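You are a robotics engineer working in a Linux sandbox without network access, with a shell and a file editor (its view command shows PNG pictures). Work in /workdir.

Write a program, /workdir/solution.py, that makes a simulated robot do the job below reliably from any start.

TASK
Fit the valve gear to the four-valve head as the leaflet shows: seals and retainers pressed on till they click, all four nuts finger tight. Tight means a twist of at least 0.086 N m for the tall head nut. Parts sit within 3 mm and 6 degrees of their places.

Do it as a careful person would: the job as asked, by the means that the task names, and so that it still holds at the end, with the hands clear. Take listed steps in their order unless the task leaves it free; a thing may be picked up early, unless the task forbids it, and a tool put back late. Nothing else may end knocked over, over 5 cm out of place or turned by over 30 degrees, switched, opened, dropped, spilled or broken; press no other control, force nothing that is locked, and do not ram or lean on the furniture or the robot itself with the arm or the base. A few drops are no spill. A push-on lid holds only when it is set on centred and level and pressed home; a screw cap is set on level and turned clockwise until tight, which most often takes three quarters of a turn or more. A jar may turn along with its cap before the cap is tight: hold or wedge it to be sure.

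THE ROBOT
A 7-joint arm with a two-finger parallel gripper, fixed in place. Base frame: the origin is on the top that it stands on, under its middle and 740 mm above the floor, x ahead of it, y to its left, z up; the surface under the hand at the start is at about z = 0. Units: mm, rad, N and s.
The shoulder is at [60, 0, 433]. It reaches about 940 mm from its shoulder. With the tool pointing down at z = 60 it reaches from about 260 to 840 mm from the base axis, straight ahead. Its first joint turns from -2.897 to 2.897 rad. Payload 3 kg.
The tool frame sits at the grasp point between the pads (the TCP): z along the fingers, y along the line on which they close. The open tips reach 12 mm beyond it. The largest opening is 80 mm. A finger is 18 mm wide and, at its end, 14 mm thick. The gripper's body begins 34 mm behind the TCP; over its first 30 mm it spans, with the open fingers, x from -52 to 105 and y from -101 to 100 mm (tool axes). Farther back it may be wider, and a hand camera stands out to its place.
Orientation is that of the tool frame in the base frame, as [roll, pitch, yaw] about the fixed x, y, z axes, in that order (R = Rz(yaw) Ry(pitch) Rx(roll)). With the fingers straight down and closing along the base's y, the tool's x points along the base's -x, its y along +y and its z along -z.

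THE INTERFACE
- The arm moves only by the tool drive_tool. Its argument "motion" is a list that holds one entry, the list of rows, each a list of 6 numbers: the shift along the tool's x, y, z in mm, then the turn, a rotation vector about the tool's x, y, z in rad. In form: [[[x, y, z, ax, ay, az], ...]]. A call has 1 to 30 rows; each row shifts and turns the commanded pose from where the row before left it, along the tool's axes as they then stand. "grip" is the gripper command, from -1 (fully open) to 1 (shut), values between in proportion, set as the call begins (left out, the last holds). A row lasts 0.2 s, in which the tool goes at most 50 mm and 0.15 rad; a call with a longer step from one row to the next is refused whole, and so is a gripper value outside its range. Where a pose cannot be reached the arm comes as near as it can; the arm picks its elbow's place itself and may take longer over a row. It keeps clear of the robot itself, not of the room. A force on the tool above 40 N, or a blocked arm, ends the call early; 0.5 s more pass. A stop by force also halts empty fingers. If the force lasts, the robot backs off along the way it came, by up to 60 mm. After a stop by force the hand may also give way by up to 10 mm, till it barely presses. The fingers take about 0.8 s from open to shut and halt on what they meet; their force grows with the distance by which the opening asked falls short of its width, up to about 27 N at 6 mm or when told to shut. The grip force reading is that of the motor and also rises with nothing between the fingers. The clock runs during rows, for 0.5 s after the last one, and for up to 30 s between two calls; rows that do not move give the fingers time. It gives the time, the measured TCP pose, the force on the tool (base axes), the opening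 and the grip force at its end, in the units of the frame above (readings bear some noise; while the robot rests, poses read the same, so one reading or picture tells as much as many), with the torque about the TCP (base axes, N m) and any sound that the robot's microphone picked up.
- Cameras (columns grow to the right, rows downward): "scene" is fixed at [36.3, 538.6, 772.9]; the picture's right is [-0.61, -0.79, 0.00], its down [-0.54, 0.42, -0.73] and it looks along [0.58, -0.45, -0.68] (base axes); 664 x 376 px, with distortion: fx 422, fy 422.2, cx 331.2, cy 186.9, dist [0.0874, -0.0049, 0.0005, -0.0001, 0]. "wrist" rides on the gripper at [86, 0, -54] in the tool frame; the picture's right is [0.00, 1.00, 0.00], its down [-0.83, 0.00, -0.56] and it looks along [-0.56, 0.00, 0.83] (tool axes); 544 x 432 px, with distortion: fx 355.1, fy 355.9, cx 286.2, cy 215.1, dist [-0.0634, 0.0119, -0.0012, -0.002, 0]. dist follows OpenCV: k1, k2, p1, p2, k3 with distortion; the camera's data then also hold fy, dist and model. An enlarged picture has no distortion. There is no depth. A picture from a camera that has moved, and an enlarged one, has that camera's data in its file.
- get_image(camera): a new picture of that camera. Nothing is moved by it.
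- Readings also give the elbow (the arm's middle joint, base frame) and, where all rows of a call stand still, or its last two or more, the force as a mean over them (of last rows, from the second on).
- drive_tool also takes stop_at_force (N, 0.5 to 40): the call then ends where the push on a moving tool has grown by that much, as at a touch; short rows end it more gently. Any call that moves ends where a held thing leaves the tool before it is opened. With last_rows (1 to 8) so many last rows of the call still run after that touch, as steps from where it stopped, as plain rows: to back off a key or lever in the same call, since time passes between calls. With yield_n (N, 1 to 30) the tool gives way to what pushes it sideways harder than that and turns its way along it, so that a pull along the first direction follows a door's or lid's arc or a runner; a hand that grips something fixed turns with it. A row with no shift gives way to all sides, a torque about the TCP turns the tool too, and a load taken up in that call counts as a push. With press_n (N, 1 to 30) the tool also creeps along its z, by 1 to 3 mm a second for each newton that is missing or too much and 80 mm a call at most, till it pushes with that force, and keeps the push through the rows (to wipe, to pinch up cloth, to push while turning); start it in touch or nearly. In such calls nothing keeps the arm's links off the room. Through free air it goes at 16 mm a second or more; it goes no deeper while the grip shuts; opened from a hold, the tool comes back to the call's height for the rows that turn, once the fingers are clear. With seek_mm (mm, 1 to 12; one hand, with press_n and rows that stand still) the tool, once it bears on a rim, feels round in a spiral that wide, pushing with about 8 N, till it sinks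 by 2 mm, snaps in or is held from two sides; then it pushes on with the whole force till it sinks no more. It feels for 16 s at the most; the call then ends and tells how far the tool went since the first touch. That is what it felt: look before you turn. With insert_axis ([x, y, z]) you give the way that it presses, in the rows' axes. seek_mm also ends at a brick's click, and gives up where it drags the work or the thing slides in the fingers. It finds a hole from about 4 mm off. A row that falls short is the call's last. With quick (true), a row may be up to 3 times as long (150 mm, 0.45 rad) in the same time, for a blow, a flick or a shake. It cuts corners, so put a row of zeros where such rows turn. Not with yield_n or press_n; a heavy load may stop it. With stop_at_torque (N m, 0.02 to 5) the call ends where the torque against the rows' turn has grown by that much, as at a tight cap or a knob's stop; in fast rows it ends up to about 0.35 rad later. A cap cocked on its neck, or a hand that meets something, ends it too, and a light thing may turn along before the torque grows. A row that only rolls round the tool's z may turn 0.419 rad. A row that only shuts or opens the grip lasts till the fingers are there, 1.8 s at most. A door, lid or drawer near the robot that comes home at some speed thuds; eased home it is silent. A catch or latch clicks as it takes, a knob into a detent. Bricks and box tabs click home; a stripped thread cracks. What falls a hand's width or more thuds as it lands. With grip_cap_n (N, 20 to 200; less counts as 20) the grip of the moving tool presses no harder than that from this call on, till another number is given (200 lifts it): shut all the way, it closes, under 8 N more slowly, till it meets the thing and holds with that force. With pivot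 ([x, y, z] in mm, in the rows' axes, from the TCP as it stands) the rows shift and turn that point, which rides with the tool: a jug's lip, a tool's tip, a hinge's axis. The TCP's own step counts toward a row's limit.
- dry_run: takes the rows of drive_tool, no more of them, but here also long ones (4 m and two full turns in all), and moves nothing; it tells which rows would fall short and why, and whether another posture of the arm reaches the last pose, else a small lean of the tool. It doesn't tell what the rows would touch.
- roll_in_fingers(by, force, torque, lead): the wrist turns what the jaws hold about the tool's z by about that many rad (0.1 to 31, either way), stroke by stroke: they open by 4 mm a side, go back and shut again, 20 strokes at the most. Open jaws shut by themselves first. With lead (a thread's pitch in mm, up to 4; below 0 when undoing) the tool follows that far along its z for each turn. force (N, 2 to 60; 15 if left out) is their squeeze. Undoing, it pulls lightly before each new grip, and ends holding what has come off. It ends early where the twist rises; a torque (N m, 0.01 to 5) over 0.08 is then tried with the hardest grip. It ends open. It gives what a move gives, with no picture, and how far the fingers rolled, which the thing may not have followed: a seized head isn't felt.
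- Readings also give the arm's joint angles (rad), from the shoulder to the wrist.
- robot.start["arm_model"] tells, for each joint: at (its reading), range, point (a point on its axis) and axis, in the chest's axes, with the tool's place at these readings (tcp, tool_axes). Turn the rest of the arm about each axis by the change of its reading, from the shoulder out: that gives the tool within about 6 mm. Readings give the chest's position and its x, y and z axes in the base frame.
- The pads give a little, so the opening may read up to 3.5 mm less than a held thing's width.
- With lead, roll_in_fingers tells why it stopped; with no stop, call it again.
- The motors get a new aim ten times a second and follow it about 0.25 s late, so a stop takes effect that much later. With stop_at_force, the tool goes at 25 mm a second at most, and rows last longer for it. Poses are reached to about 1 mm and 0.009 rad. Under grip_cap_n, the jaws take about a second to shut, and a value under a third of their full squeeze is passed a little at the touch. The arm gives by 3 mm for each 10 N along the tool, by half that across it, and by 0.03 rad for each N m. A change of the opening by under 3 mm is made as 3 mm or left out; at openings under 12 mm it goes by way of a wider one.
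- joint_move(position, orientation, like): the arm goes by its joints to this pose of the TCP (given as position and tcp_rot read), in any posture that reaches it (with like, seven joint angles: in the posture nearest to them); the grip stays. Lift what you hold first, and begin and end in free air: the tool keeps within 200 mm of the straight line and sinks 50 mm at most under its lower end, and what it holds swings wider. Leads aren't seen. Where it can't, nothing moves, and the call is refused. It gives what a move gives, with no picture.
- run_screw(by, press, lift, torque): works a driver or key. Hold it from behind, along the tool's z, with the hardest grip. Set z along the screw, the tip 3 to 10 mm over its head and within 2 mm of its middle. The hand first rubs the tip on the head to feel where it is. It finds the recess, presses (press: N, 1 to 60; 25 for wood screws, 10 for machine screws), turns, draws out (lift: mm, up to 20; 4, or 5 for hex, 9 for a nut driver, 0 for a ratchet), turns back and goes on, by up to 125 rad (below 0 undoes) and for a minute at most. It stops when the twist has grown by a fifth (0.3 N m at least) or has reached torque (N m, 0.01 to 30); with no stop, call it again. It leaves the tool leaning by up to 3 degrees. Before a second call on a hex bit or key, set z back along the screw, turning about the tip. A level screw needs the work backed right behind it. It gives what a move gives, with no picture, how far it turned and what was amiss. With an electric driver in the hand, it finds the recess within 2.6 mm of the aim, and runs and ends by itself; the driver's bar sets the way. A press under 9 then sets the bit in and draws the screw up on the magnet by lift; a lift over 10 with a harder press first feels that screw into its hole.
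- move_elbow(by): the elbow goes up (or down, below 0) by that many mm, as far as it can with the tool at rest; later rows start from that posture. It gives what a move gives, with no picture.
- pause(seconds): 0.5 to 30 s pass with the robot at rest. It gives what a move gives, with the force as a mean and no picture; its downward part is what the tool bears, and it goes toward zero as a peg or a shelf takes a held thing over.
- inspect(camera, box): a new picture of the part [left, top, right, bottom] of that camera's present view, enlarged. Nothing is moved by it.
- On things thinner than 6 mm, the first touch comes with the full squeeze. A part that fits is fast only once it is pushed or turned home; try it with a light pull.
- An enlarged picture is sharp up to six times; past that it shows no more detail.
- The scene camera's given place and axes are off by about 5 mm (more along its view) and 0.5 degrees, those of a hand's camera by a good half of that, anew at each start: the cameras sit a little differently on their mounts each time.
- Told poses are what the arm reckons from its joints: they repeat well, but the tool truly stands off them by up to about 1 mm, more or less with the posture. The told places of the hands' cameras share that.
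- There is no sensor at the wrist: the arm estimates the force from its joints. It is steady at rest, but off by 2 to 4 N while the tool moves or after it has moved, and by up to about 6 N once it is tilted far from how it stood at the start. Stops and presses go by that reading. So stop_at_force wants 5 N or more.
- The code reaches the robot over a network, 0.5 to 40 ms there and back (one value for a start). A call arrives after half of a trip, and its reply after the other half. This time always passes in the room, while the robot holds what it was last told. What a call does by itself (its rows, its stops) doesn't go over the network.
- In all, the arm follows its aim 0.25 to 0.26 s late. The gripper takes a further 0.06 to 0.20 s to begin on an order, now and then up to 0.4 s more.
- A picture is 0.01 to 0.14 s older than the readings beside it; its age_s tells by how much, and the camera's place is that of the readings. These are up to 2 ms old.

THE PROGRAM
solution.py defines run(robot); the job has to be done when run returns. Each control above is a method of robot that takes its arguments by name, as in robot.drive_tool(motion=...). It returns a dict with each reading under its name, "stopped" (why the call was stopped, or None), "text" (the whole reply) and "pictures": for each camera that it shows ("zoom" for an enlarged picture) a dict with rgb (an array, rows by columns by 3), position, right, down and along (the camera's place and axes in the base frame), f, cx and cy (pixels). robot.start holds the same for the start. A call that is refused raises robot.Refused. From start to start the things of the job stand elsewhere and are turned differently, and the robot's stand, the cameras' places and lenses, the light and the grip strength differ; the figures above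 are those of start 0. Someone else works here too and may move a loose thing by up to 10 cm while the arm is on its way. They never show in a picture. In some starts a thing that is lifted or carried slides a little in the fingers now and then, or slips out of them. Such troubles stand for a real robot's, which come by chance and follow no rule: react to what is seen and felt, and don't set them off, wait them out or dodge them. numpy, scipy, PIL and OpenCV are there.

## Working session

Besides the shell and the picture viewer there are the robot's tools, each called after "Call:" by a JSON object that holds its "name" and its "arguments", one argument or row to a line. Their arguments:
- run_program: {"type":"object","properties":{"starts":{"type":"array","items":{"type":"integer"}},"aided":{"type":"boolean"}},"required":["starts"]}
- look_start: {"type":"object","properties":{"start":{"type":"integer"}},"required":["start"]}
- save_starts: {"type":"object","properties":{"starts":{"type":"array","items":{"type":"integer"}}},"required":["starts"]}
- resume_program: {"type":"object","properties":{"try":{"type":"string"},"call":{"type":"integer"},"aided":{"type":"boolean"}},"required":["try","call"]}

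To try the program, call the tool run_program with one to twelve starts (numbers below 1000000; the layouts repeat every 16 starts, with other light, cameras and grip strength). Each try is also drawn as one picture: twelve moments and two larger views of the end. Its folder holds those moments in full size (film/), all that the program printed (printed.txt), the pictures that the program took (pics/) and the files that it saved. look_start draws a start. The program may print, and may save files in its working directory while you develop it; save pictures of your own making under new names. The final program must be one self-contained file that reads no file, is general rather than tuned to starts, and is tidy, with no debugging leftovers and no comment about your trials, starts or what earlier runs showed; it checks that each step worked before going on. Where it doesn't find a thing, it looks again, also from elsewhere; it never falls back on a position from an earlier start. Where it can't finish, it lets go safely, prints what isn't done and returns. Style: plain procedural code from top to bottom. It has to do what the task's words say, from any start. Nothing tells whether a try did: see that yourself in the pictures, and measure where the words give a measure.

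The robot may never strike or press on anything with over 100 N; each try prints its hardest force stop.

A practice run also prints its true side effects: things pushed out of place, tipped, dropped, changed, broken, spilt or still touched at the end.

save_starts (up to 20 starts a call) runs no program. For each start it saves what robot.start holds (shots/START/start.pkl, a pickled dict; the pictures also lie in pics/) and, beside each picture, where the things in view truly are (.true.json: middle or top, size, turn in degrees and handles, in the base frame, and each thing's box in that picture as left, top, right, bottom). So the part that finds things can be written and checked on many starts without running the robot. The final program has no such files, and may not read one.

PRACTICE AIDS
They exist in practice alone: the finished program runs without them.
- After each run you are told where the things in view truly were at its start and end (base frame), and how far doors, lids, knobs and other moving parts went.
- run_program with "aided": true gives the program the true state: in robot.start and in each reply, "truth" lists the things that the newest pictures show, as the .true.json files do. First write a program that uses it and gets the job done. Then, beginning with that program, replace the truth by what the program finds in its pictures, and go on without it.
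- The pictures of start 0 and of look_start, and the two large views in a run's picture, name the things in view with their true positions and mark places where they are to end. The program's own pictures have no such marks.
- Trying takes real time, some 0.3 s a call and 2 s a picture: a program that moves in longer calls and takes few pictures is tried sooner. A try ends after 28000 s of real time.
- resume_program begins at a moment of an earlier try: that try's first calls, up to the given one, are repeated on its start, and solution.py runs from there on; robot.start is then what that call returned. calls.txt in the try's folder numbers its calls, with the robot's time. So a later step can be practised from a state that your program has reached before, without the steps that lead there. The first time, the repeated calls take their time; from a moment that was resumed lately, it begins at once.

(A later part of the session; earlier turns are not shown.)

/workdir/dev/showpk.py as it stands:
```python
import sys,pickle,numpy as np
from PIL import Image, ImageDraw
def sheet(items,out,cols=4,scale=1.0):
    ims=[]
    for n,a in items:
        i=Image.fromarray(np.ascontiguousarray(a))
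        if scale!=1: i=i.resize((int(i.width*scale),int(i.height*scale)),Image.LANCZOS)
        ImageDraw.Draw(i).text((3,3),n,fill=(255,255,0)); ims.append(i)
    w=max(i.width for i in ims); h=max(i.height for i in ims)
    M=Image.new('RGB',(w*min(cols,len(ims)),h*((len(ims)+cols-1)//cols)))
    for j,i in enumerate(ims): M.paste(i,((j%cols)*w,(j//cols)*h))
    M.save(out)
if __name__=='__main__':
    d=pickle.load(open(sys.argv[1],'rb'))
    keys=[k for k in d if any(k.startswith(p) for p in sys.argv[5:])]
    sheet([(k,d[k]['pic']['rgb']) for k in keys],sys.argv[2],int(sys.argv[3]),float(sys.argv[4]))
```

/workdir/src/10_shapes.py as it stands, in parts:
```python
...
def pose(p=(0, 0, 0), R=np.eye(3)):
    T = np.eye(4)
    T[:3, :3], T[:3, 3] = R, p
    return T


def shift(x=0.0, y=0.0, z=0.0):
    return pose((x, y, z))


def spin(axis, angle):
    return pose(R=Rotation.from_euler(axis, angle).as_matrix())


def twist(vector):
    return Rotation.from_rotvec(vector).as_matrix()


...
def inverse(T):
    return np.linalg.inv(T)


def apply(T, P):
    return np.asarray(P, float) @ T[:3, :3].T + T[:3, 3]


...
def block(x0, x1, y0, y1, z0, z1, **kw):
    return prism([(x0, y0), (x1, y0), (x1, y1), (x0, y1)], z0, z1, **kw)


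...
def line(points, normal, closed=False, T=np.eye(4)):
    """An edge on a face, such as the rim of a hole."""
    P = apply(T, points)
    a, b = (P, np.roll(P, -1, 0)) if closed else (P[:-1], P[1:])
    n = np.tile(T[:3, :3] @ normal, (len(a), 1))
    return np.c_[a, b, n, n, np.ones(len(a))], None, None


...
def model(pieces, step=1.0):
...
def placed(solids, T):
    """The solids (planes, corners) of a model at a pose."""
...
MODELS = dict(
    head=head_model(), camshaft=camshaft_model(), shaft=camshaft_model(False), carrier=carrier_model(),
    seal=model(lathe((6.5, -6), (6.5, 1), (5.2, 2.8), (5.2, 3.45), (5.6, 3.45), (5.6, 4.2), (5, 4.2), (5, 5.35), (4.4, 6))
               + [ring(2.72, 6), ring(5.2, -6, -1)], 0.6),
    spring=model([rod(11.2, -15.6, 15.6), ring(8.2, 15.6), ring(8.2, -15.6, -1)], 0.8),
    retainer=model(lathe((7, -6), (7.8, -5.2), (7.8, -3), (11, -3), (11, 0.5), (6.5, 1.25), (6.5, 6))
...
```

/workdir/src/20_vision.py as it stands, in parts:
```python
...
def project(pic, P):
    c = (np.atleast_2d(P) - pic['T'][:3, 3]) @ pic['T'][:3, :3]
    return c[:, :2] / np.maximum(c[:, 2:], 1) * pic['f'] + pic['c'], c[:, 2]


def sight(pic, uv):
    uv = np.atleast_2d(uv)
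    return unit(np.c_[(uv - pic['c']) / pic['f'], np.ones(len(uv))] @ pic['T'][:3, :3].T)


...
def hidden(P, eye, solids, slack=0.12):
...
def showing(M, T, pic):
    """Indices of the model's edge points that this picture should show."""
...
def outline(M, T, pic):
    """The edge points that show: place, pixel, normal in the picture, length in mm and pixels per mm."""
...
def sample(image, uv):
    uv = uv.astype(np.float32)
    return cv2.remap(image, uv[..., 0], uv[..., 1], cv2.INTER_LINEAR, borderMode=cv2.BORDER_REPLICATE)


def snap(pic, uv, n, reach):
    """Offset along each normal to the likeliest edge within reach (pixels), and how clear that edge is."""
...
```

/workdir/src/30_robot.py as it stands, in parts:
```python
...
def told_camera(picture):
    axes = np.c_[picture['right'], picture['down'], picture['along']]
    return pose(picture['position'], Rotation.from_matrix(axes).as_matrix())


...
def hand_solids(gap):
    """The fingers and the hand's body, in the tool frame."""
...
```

View /tmp/m.png

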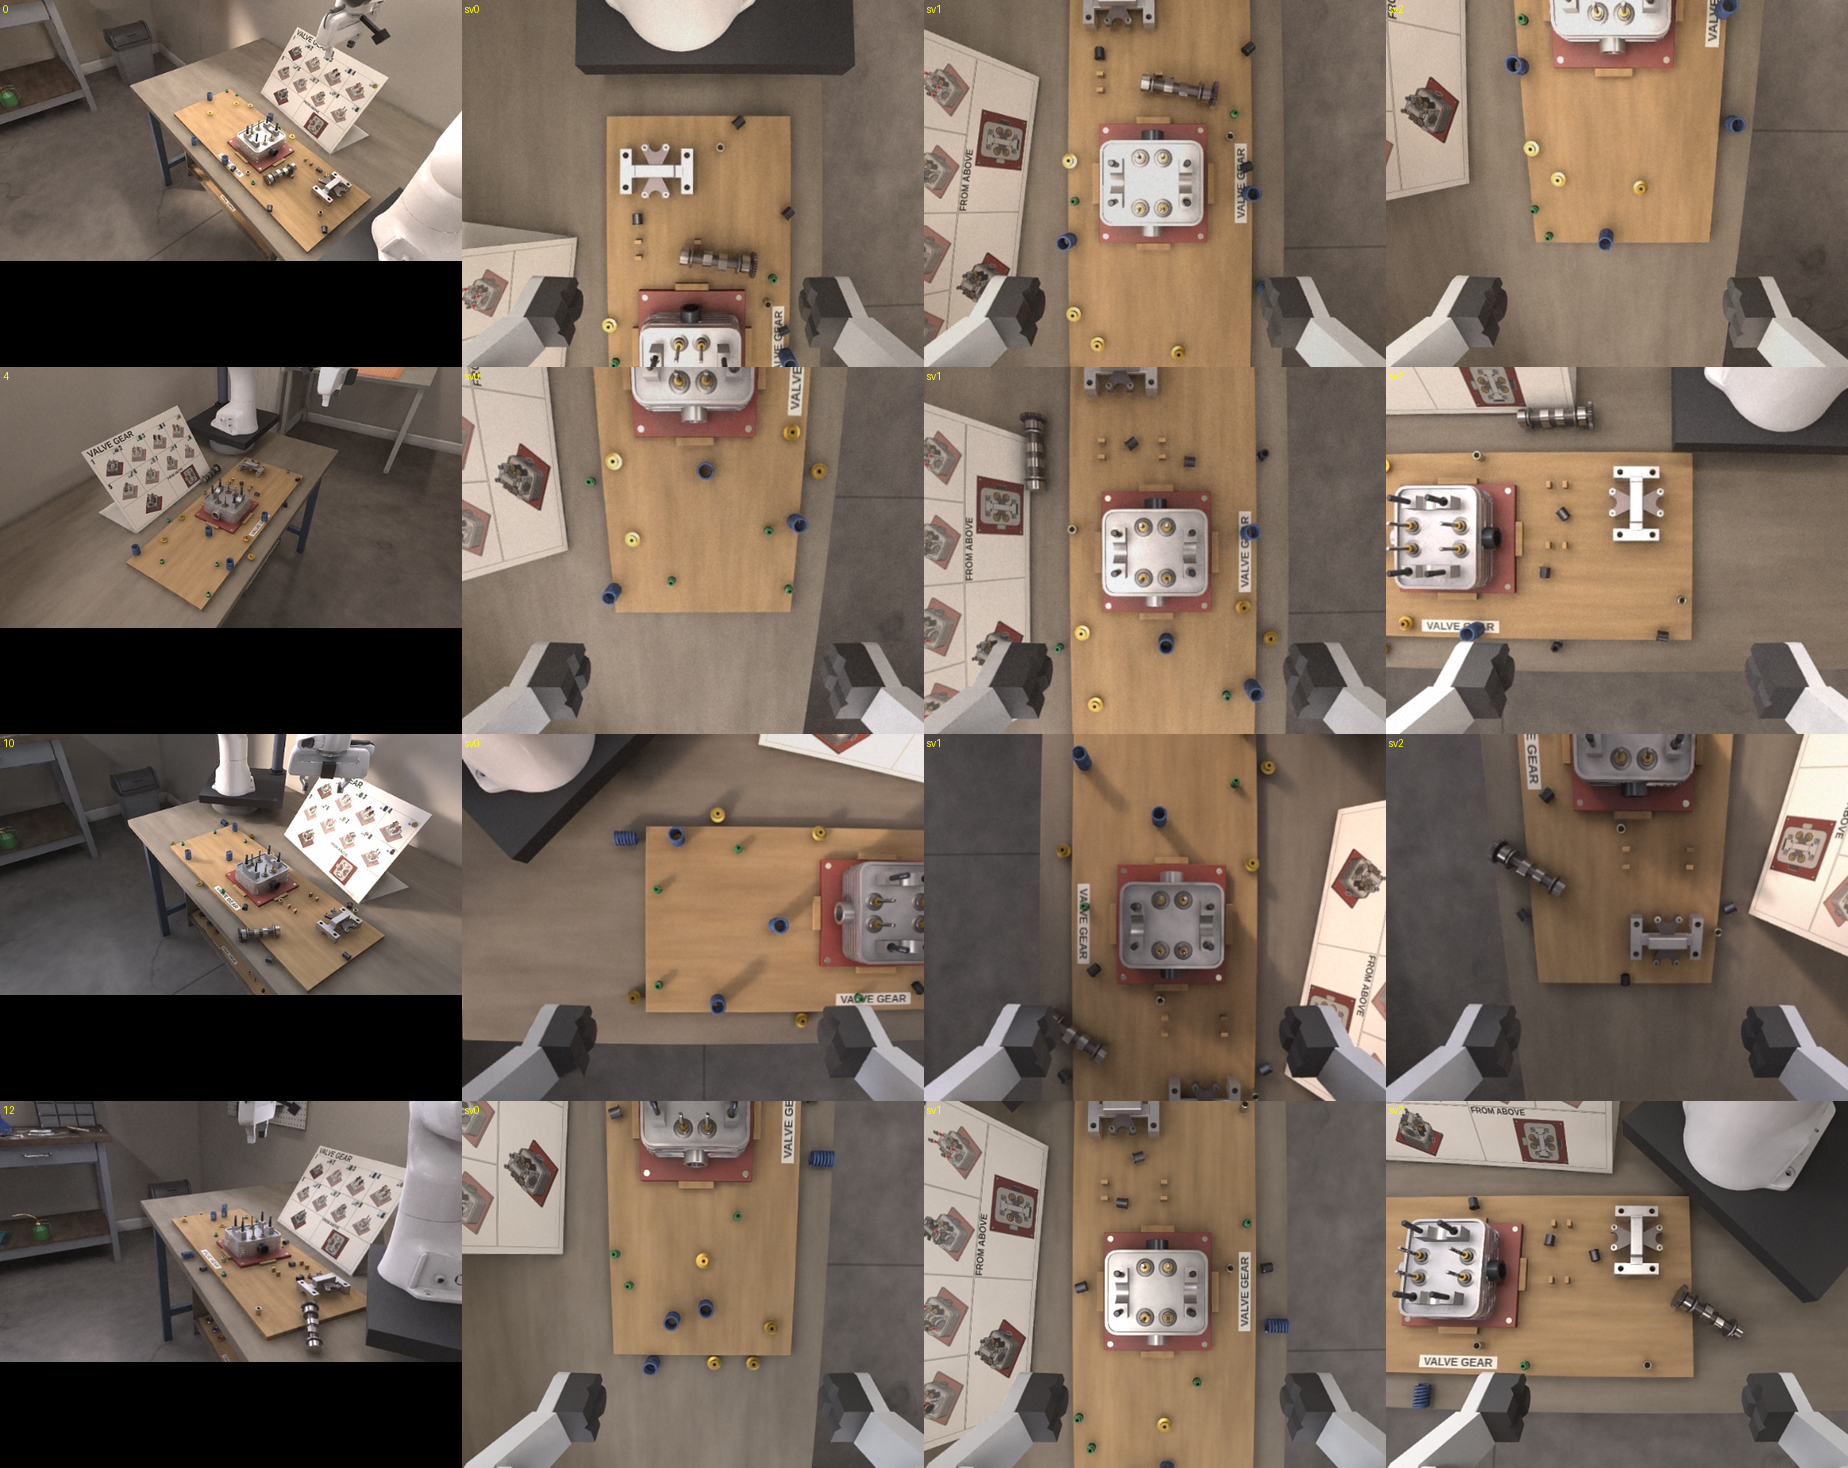

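```bash
cd /workdir/dev && cat > nv.py <<'E'
"""dev helpers on top of the final program's own code"""
import sys, glob, pickle, time
sys.path.insert(0,'/workdir/dev')
from showpk import sheet
for f in sorted(glob.glob('/workdir/src/*.py')): exec(compile(open(f).read(),f,'exec'))
exec(open('/workdir/exp/dbg.py').read())
CAL=pickle.load(open('/workdir/data/cal.pkl','rb'))
GAUGE=pose((-0.2, 0.15, 0.25), twist((-0.0011, -0.0012, -0.0025)))
def load(i): return pickle.load(open(f'/workdir/data/s{i}.pkl','rb'))
def cp(i,s):
    p=s['pic']; rgb=p['rgb']
    if 'dist' in p:
        K=np.array([[p['f'],0,p['cx']],[0,p['fy'],p['cy']],[0,0,1]]); K2=K.copy(); K2[1,1]=p['f']
        rgb=cv2.undistort(rgb,K,np.array(p['dist']),None,K2)
    tool=told_camera(p)@inverse(CAL[i]['mount'])
    return dict(rgb=rgb,f=p['f'],c=np.array([p['cx'],p['cy']]),T=tool@GAUGE@CAL[i]['true'],tool=tool,screens=placed(hand_solids(s['r']['finger_gap']),tool))
HEADS={0:(540,10,180),1:(440,310,180),2:(540,210,180),3:(440,260,180),4:(260,-440,90),5:(490,210,180),6:(495,-127.3,135),7:(210,-440,90),8:(490,260,180),9:(495,-127.3,135),10:(544.5,176.8,45),11:(461,-233.5,135),12:(459.6,-162.6,135),13:(490,210,180),14:(440,210,180),15:(490,260,180)}
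def headpose(i): x,y,a=HEADS[i]; return pose((x,y,.65))@spin('z',np.radians(a))
def mosaic(pics,F,xs,ys,z):
    X,Y=np.meshgrid(xs,ys); P=apply(F,np.c_[X.ravel(),Y.ravel(),np.full(X.size,float(z))]); out=np.zeros((*X.shape,3),np.uint8); best=np.zeros(X.shape)
    for p in pics:
        uv,d=project(p,P); h,w=p['rgb'].shape[:2]
        ok=(uv[:,0]>0)&(uv[:,0]<w-1)&(uv[:,1]>0)&(uv[:,1]<h-1)&(d>50)
        ok[ok]=~hidden(P[ok],p['T'][:3,3],p['screens'],-4)
        q=(ok/(np.linalg.norm(P-p['T'][:3,3],axis=1))).reshape(X.shape)
        im=sample(p['rgb'],uv.reshape(*X.shape,2)); m=q>best; out[m]=im[m]; best[m]=q[m]
    return out
def tri(rays):
    A=sum(np.eye(3)-np.outer(d,d) for o,d in rays); b=sum((np.eye(3)-np.outer(d,d))@o for o,d in rays)
    P=np.linalg.solve(A,b); return P,[round(float(np.linalg.norm(np.cross(P-o,d))),2) for o,d in rays]
E
python3 - <<'E'
from nv import *
it=[]
for i in (0,4,10,12):
    d=load(i); pics=[cp(i,d[k]) for k in d if k.startswith('sv') and '_' in k]
    it.append((str(i),mosaic(pics,headpose(i),np.arange(-460,460),np.arange(330,-230,-1),12)))
sheet(it,'/tmp/m.png',2)
E
```

```text
(no output)
```

View /tmp/m.png

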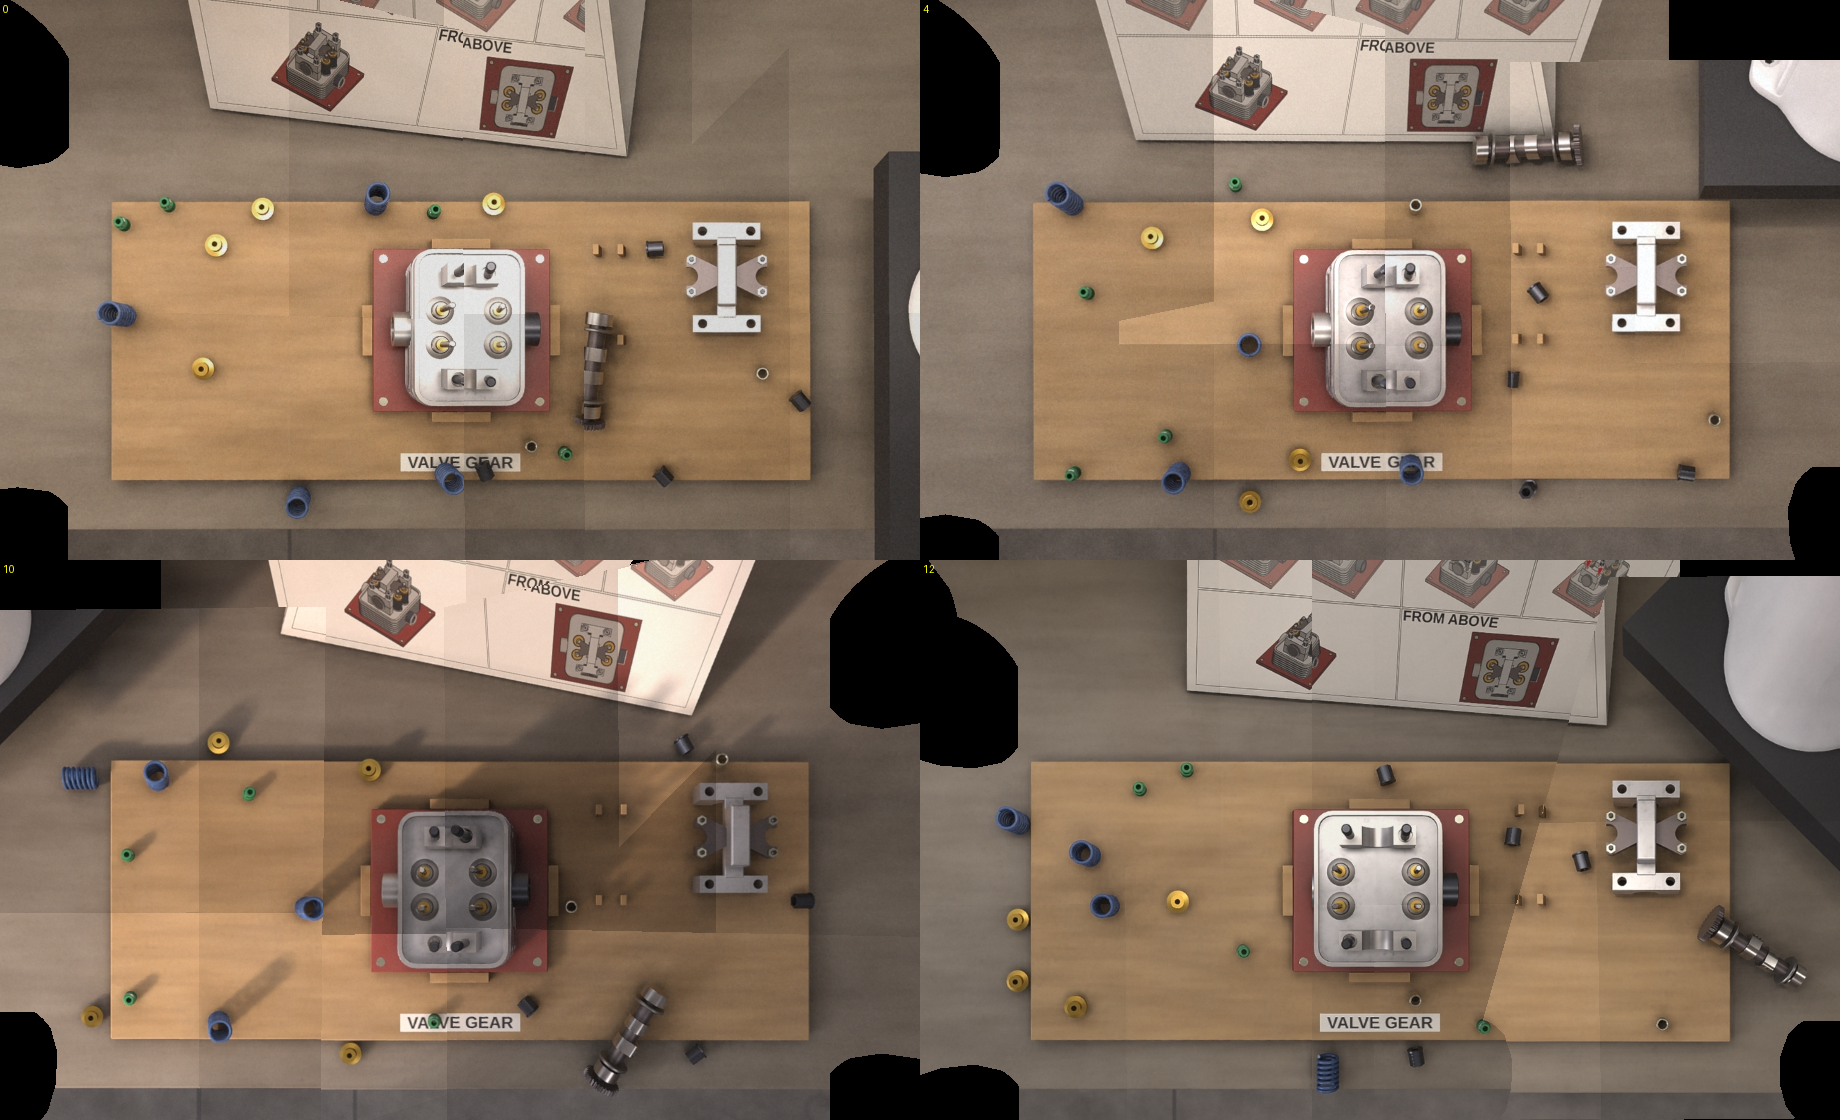

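```bash
cd /workdir/dev && cat > t_fix.py <<'E'
from nv import *
def refine(make,p,obs,reaches,posefree=(1e-3,)*6):
    names=list(p)
    for reach in reaches:
        M=make(p); dP=[(make({**p,n:p[n]+1e-5})['P']-M['P'])/1e-5 for n in names]
        H=np.eye(len(names))*1e-3; b=np.zeros(len(names)); back=[]
        for o in obs:
            T,pics=o; L=[]
            for pic in pics:
                i=showing(M,T,pic)
                if len(i)<5: continue
                X,uv,n,length,scale=outline(M,T,pic); span=max(reach*np.median(scale),1.5); off,clear=snap(pic,uv,n,span)
                g=np.c_[n,-np.sum(n*(uv-pic['c']),1)/pic['f']]@pic['T'][:3,:3].T
                L.append((np.stack([np.sum((g@T[:3,:3])*d[i],1) for d in dP],1),np.c_[g,np.cross(X-T[:3,3],g)],off/scale,clear*length/(1+(off/span/.7)**2)**2))
            Js,Jp,e,w=map(np.concatenate,zip(*L))
            A=np.linalg.inv(Jp.T*w@Jp+np.diag(1/np.array(posefree)**2)); B=Jp.T*w@Js; c=Jp.T*w@e
            H+=Js.T*w@Js-B.T@A@B; b+=Js.T*w@e-B.T@A@c; back.append((A,B,c))
        d=np.linalg.solve(H,b)
        for n,v in zip(names,d): p[n]+=v
        for o,(A,B,c) in zip(obs,back):
            x=A@(c-B@d); o[0]=pose(o[0][:3,3]+x[:3],twist(x[3:])@o[0][:3,:3])
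    print(' '.join('%s=%.2f(%.2f)'%(n,p[n],s) for n,s in zip(names,np.sqrt(np.diag(np.linalg.inv(H))))))
def board(p):
    o=[block(-p['x'],p['x'],p['y0'],p['y1'],0,12,rims=(0,1),sides=False)]
    for x in(p['p0'],p['p1']):
        for y in(p['q0'],p['q1']): o.append(block(x-p['pw'],x+p['pw'],y-p['pl'],y+p['pl'],12,p['pz'],rims=(0,1)))
    for s in(-1,1):
        o+=[block(s*p['c0'],s*p['c1'],-p['cl'],p['cl'],12,p['cz'],rims=(0,1)),block(-p['dl'],p['dl'],s*p['d0'],s*p['d1'],12,p['cz'],rims=(0,1))]
    o.append(line([(-400,p['ty'],0),(400,p['ty'],0)],(0,0,1)))
    return model(o,2.3171)
def ped(p): return model([block(p['x0'],p['x1'],-p['y'],p['y'],p['z0'],p['z1'])],3.1171)
def leaf(p):
    F=shift(z=p['z'])@spin('x',p['t'])
    return model([line([(-p['w'],0,0),(p['w'],0,0),(p['w'],p['h'],0),(-p['w'],p['h'],0)],(0,0,1),True,F)],3.1171)
D={i:load(i) for i in (0,4,10,12)}
PI={i:[cp(i,d[k]) for k in d if (k.startswith('sv') and '_' in k) or k.startswith('head')] for i,d in D.items()}
for i in D:
    for p in PI[i]: p['screens']=p['screens']+placed(MODELS['head']['solids'],headpose(i))
pb=dict(x=349,y0=-149.5,y1=129,p0=138,p1=162,q0=-9,q1=79,pw=2.6,pl=5,pz=24,c0=88,c1=98,cl=25,d0=80,d1=90,dl=29,cz=20,ty=-200)
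refine(board,pb,[[headpose(i),PI[i]] for i in D],[3,2,1.5,1,.7,.5],(.05,.05,1e-3,1e-5,1e-5,1e-4))
sv=lambda i,k:cp(i,D[i][k])
r=lambda p,u,v:(p['T'][:3,3],sight(p,(u,v))[0])
a=mosaic([sv(0,'sv0_0'),sv(0,'sv0_1')],np.eye(4),np.arange(0,250.),np.arange(250,-250.,-1),100)
b=mosaic(PI[12],np.eye(4),np.arange(0,250.),np.arange(250,-250.,-1),100)
c=mosaic(PI[4],np.eye(4),np.arange(-50,200.),np.arange(250,-250.,-1),100)
e=mosaic(PI[10],np.eye(4),np.arange(0,250.),np.arange(250,-250.,-1),100)
sc=[(str(i),cv2.resize(D[i]['start']['pictures']['scene']['rgb'][:200,230:480],None,fx=2,fy=2)) for i in(4,10)]
sheet([('0',np.hstack([a,b])),('4',np.hstack([c,e]))]+sc,'/tmp/m.png',4)
E
python3 t_fix.py
```

```text
x=349.19(0.03) y0=-149.07(0.02) y1=128.93(0.02) p0=138.22(0.06) p1=162.07(0.06) q0=-9.16(0.05) q1=78.85(0.06) pw=2.76(0.04) pl=4.86(0.04) pz=24.20(0.10) c0=88.72(0.03) c1=98.38(0.03) cl=24.73(0.05) d0=80.68(0.03) d1=90.15(0.03) dl=29.93(0.05) cz=18.96(0.06) ty=-202.91(0.02)
```

View /tmp/m.png

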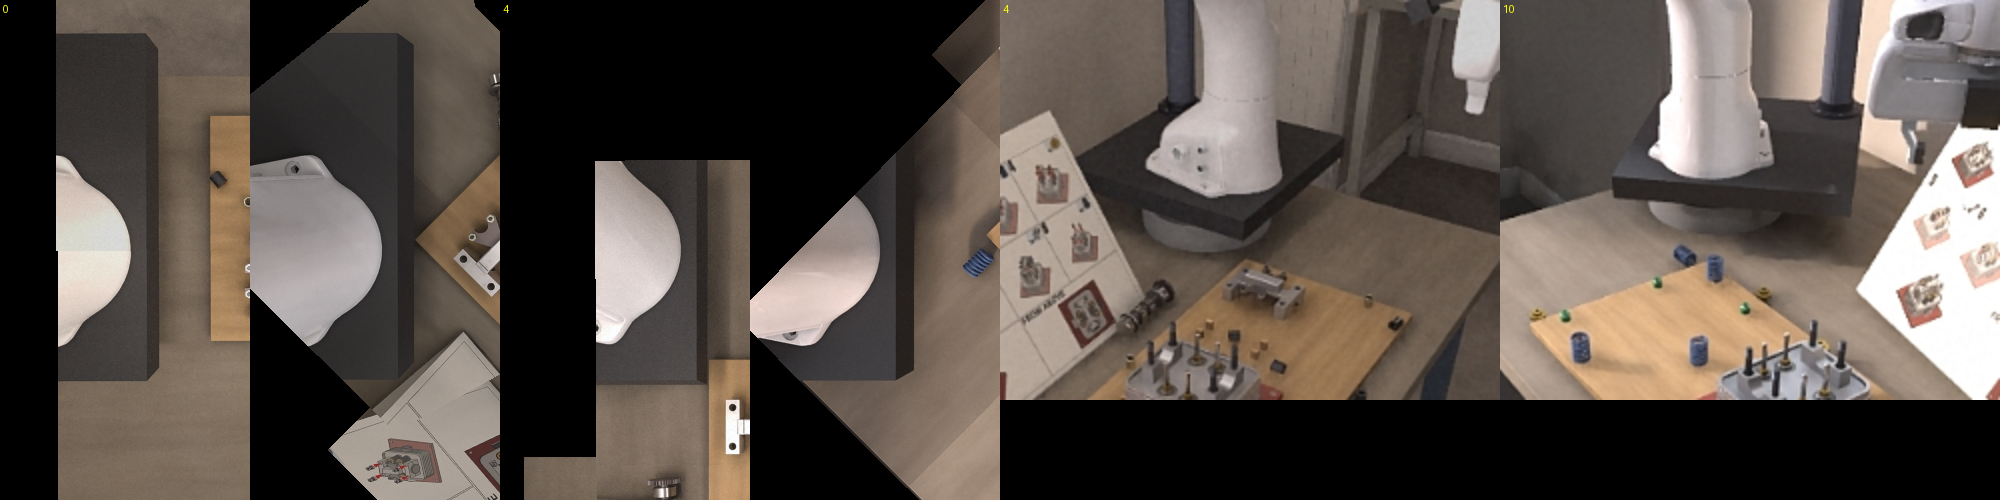

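```bash
cd /workdir && ls -R src exp dev | head -100 && wc -l src/* exp/*
```

```text
dev:
base.py
board.py
dv.py
kin.py
meas.py
mkparts.py
mont.py
nv.py
showpk.py
t_big.py
t_fing.py
t_fing2.py
t_fix.py
t_he.py
t_head.py
t_head2.py
t_head3.py
t_lobe.py
t_small.py
vis.py

exp:
dbg.py
e1.py
e2.py
e3.py

src:
10_shapes.py
20_vision.py
30_robot.py
  222 src/10_shapes.py
  162 src/20_vision.py
  161 src/30_robot.py
   63 exp/dbg.py
   33 exp/e1.py
   16 exp/e2.py
   31 exp/e3.py
  688 total
```

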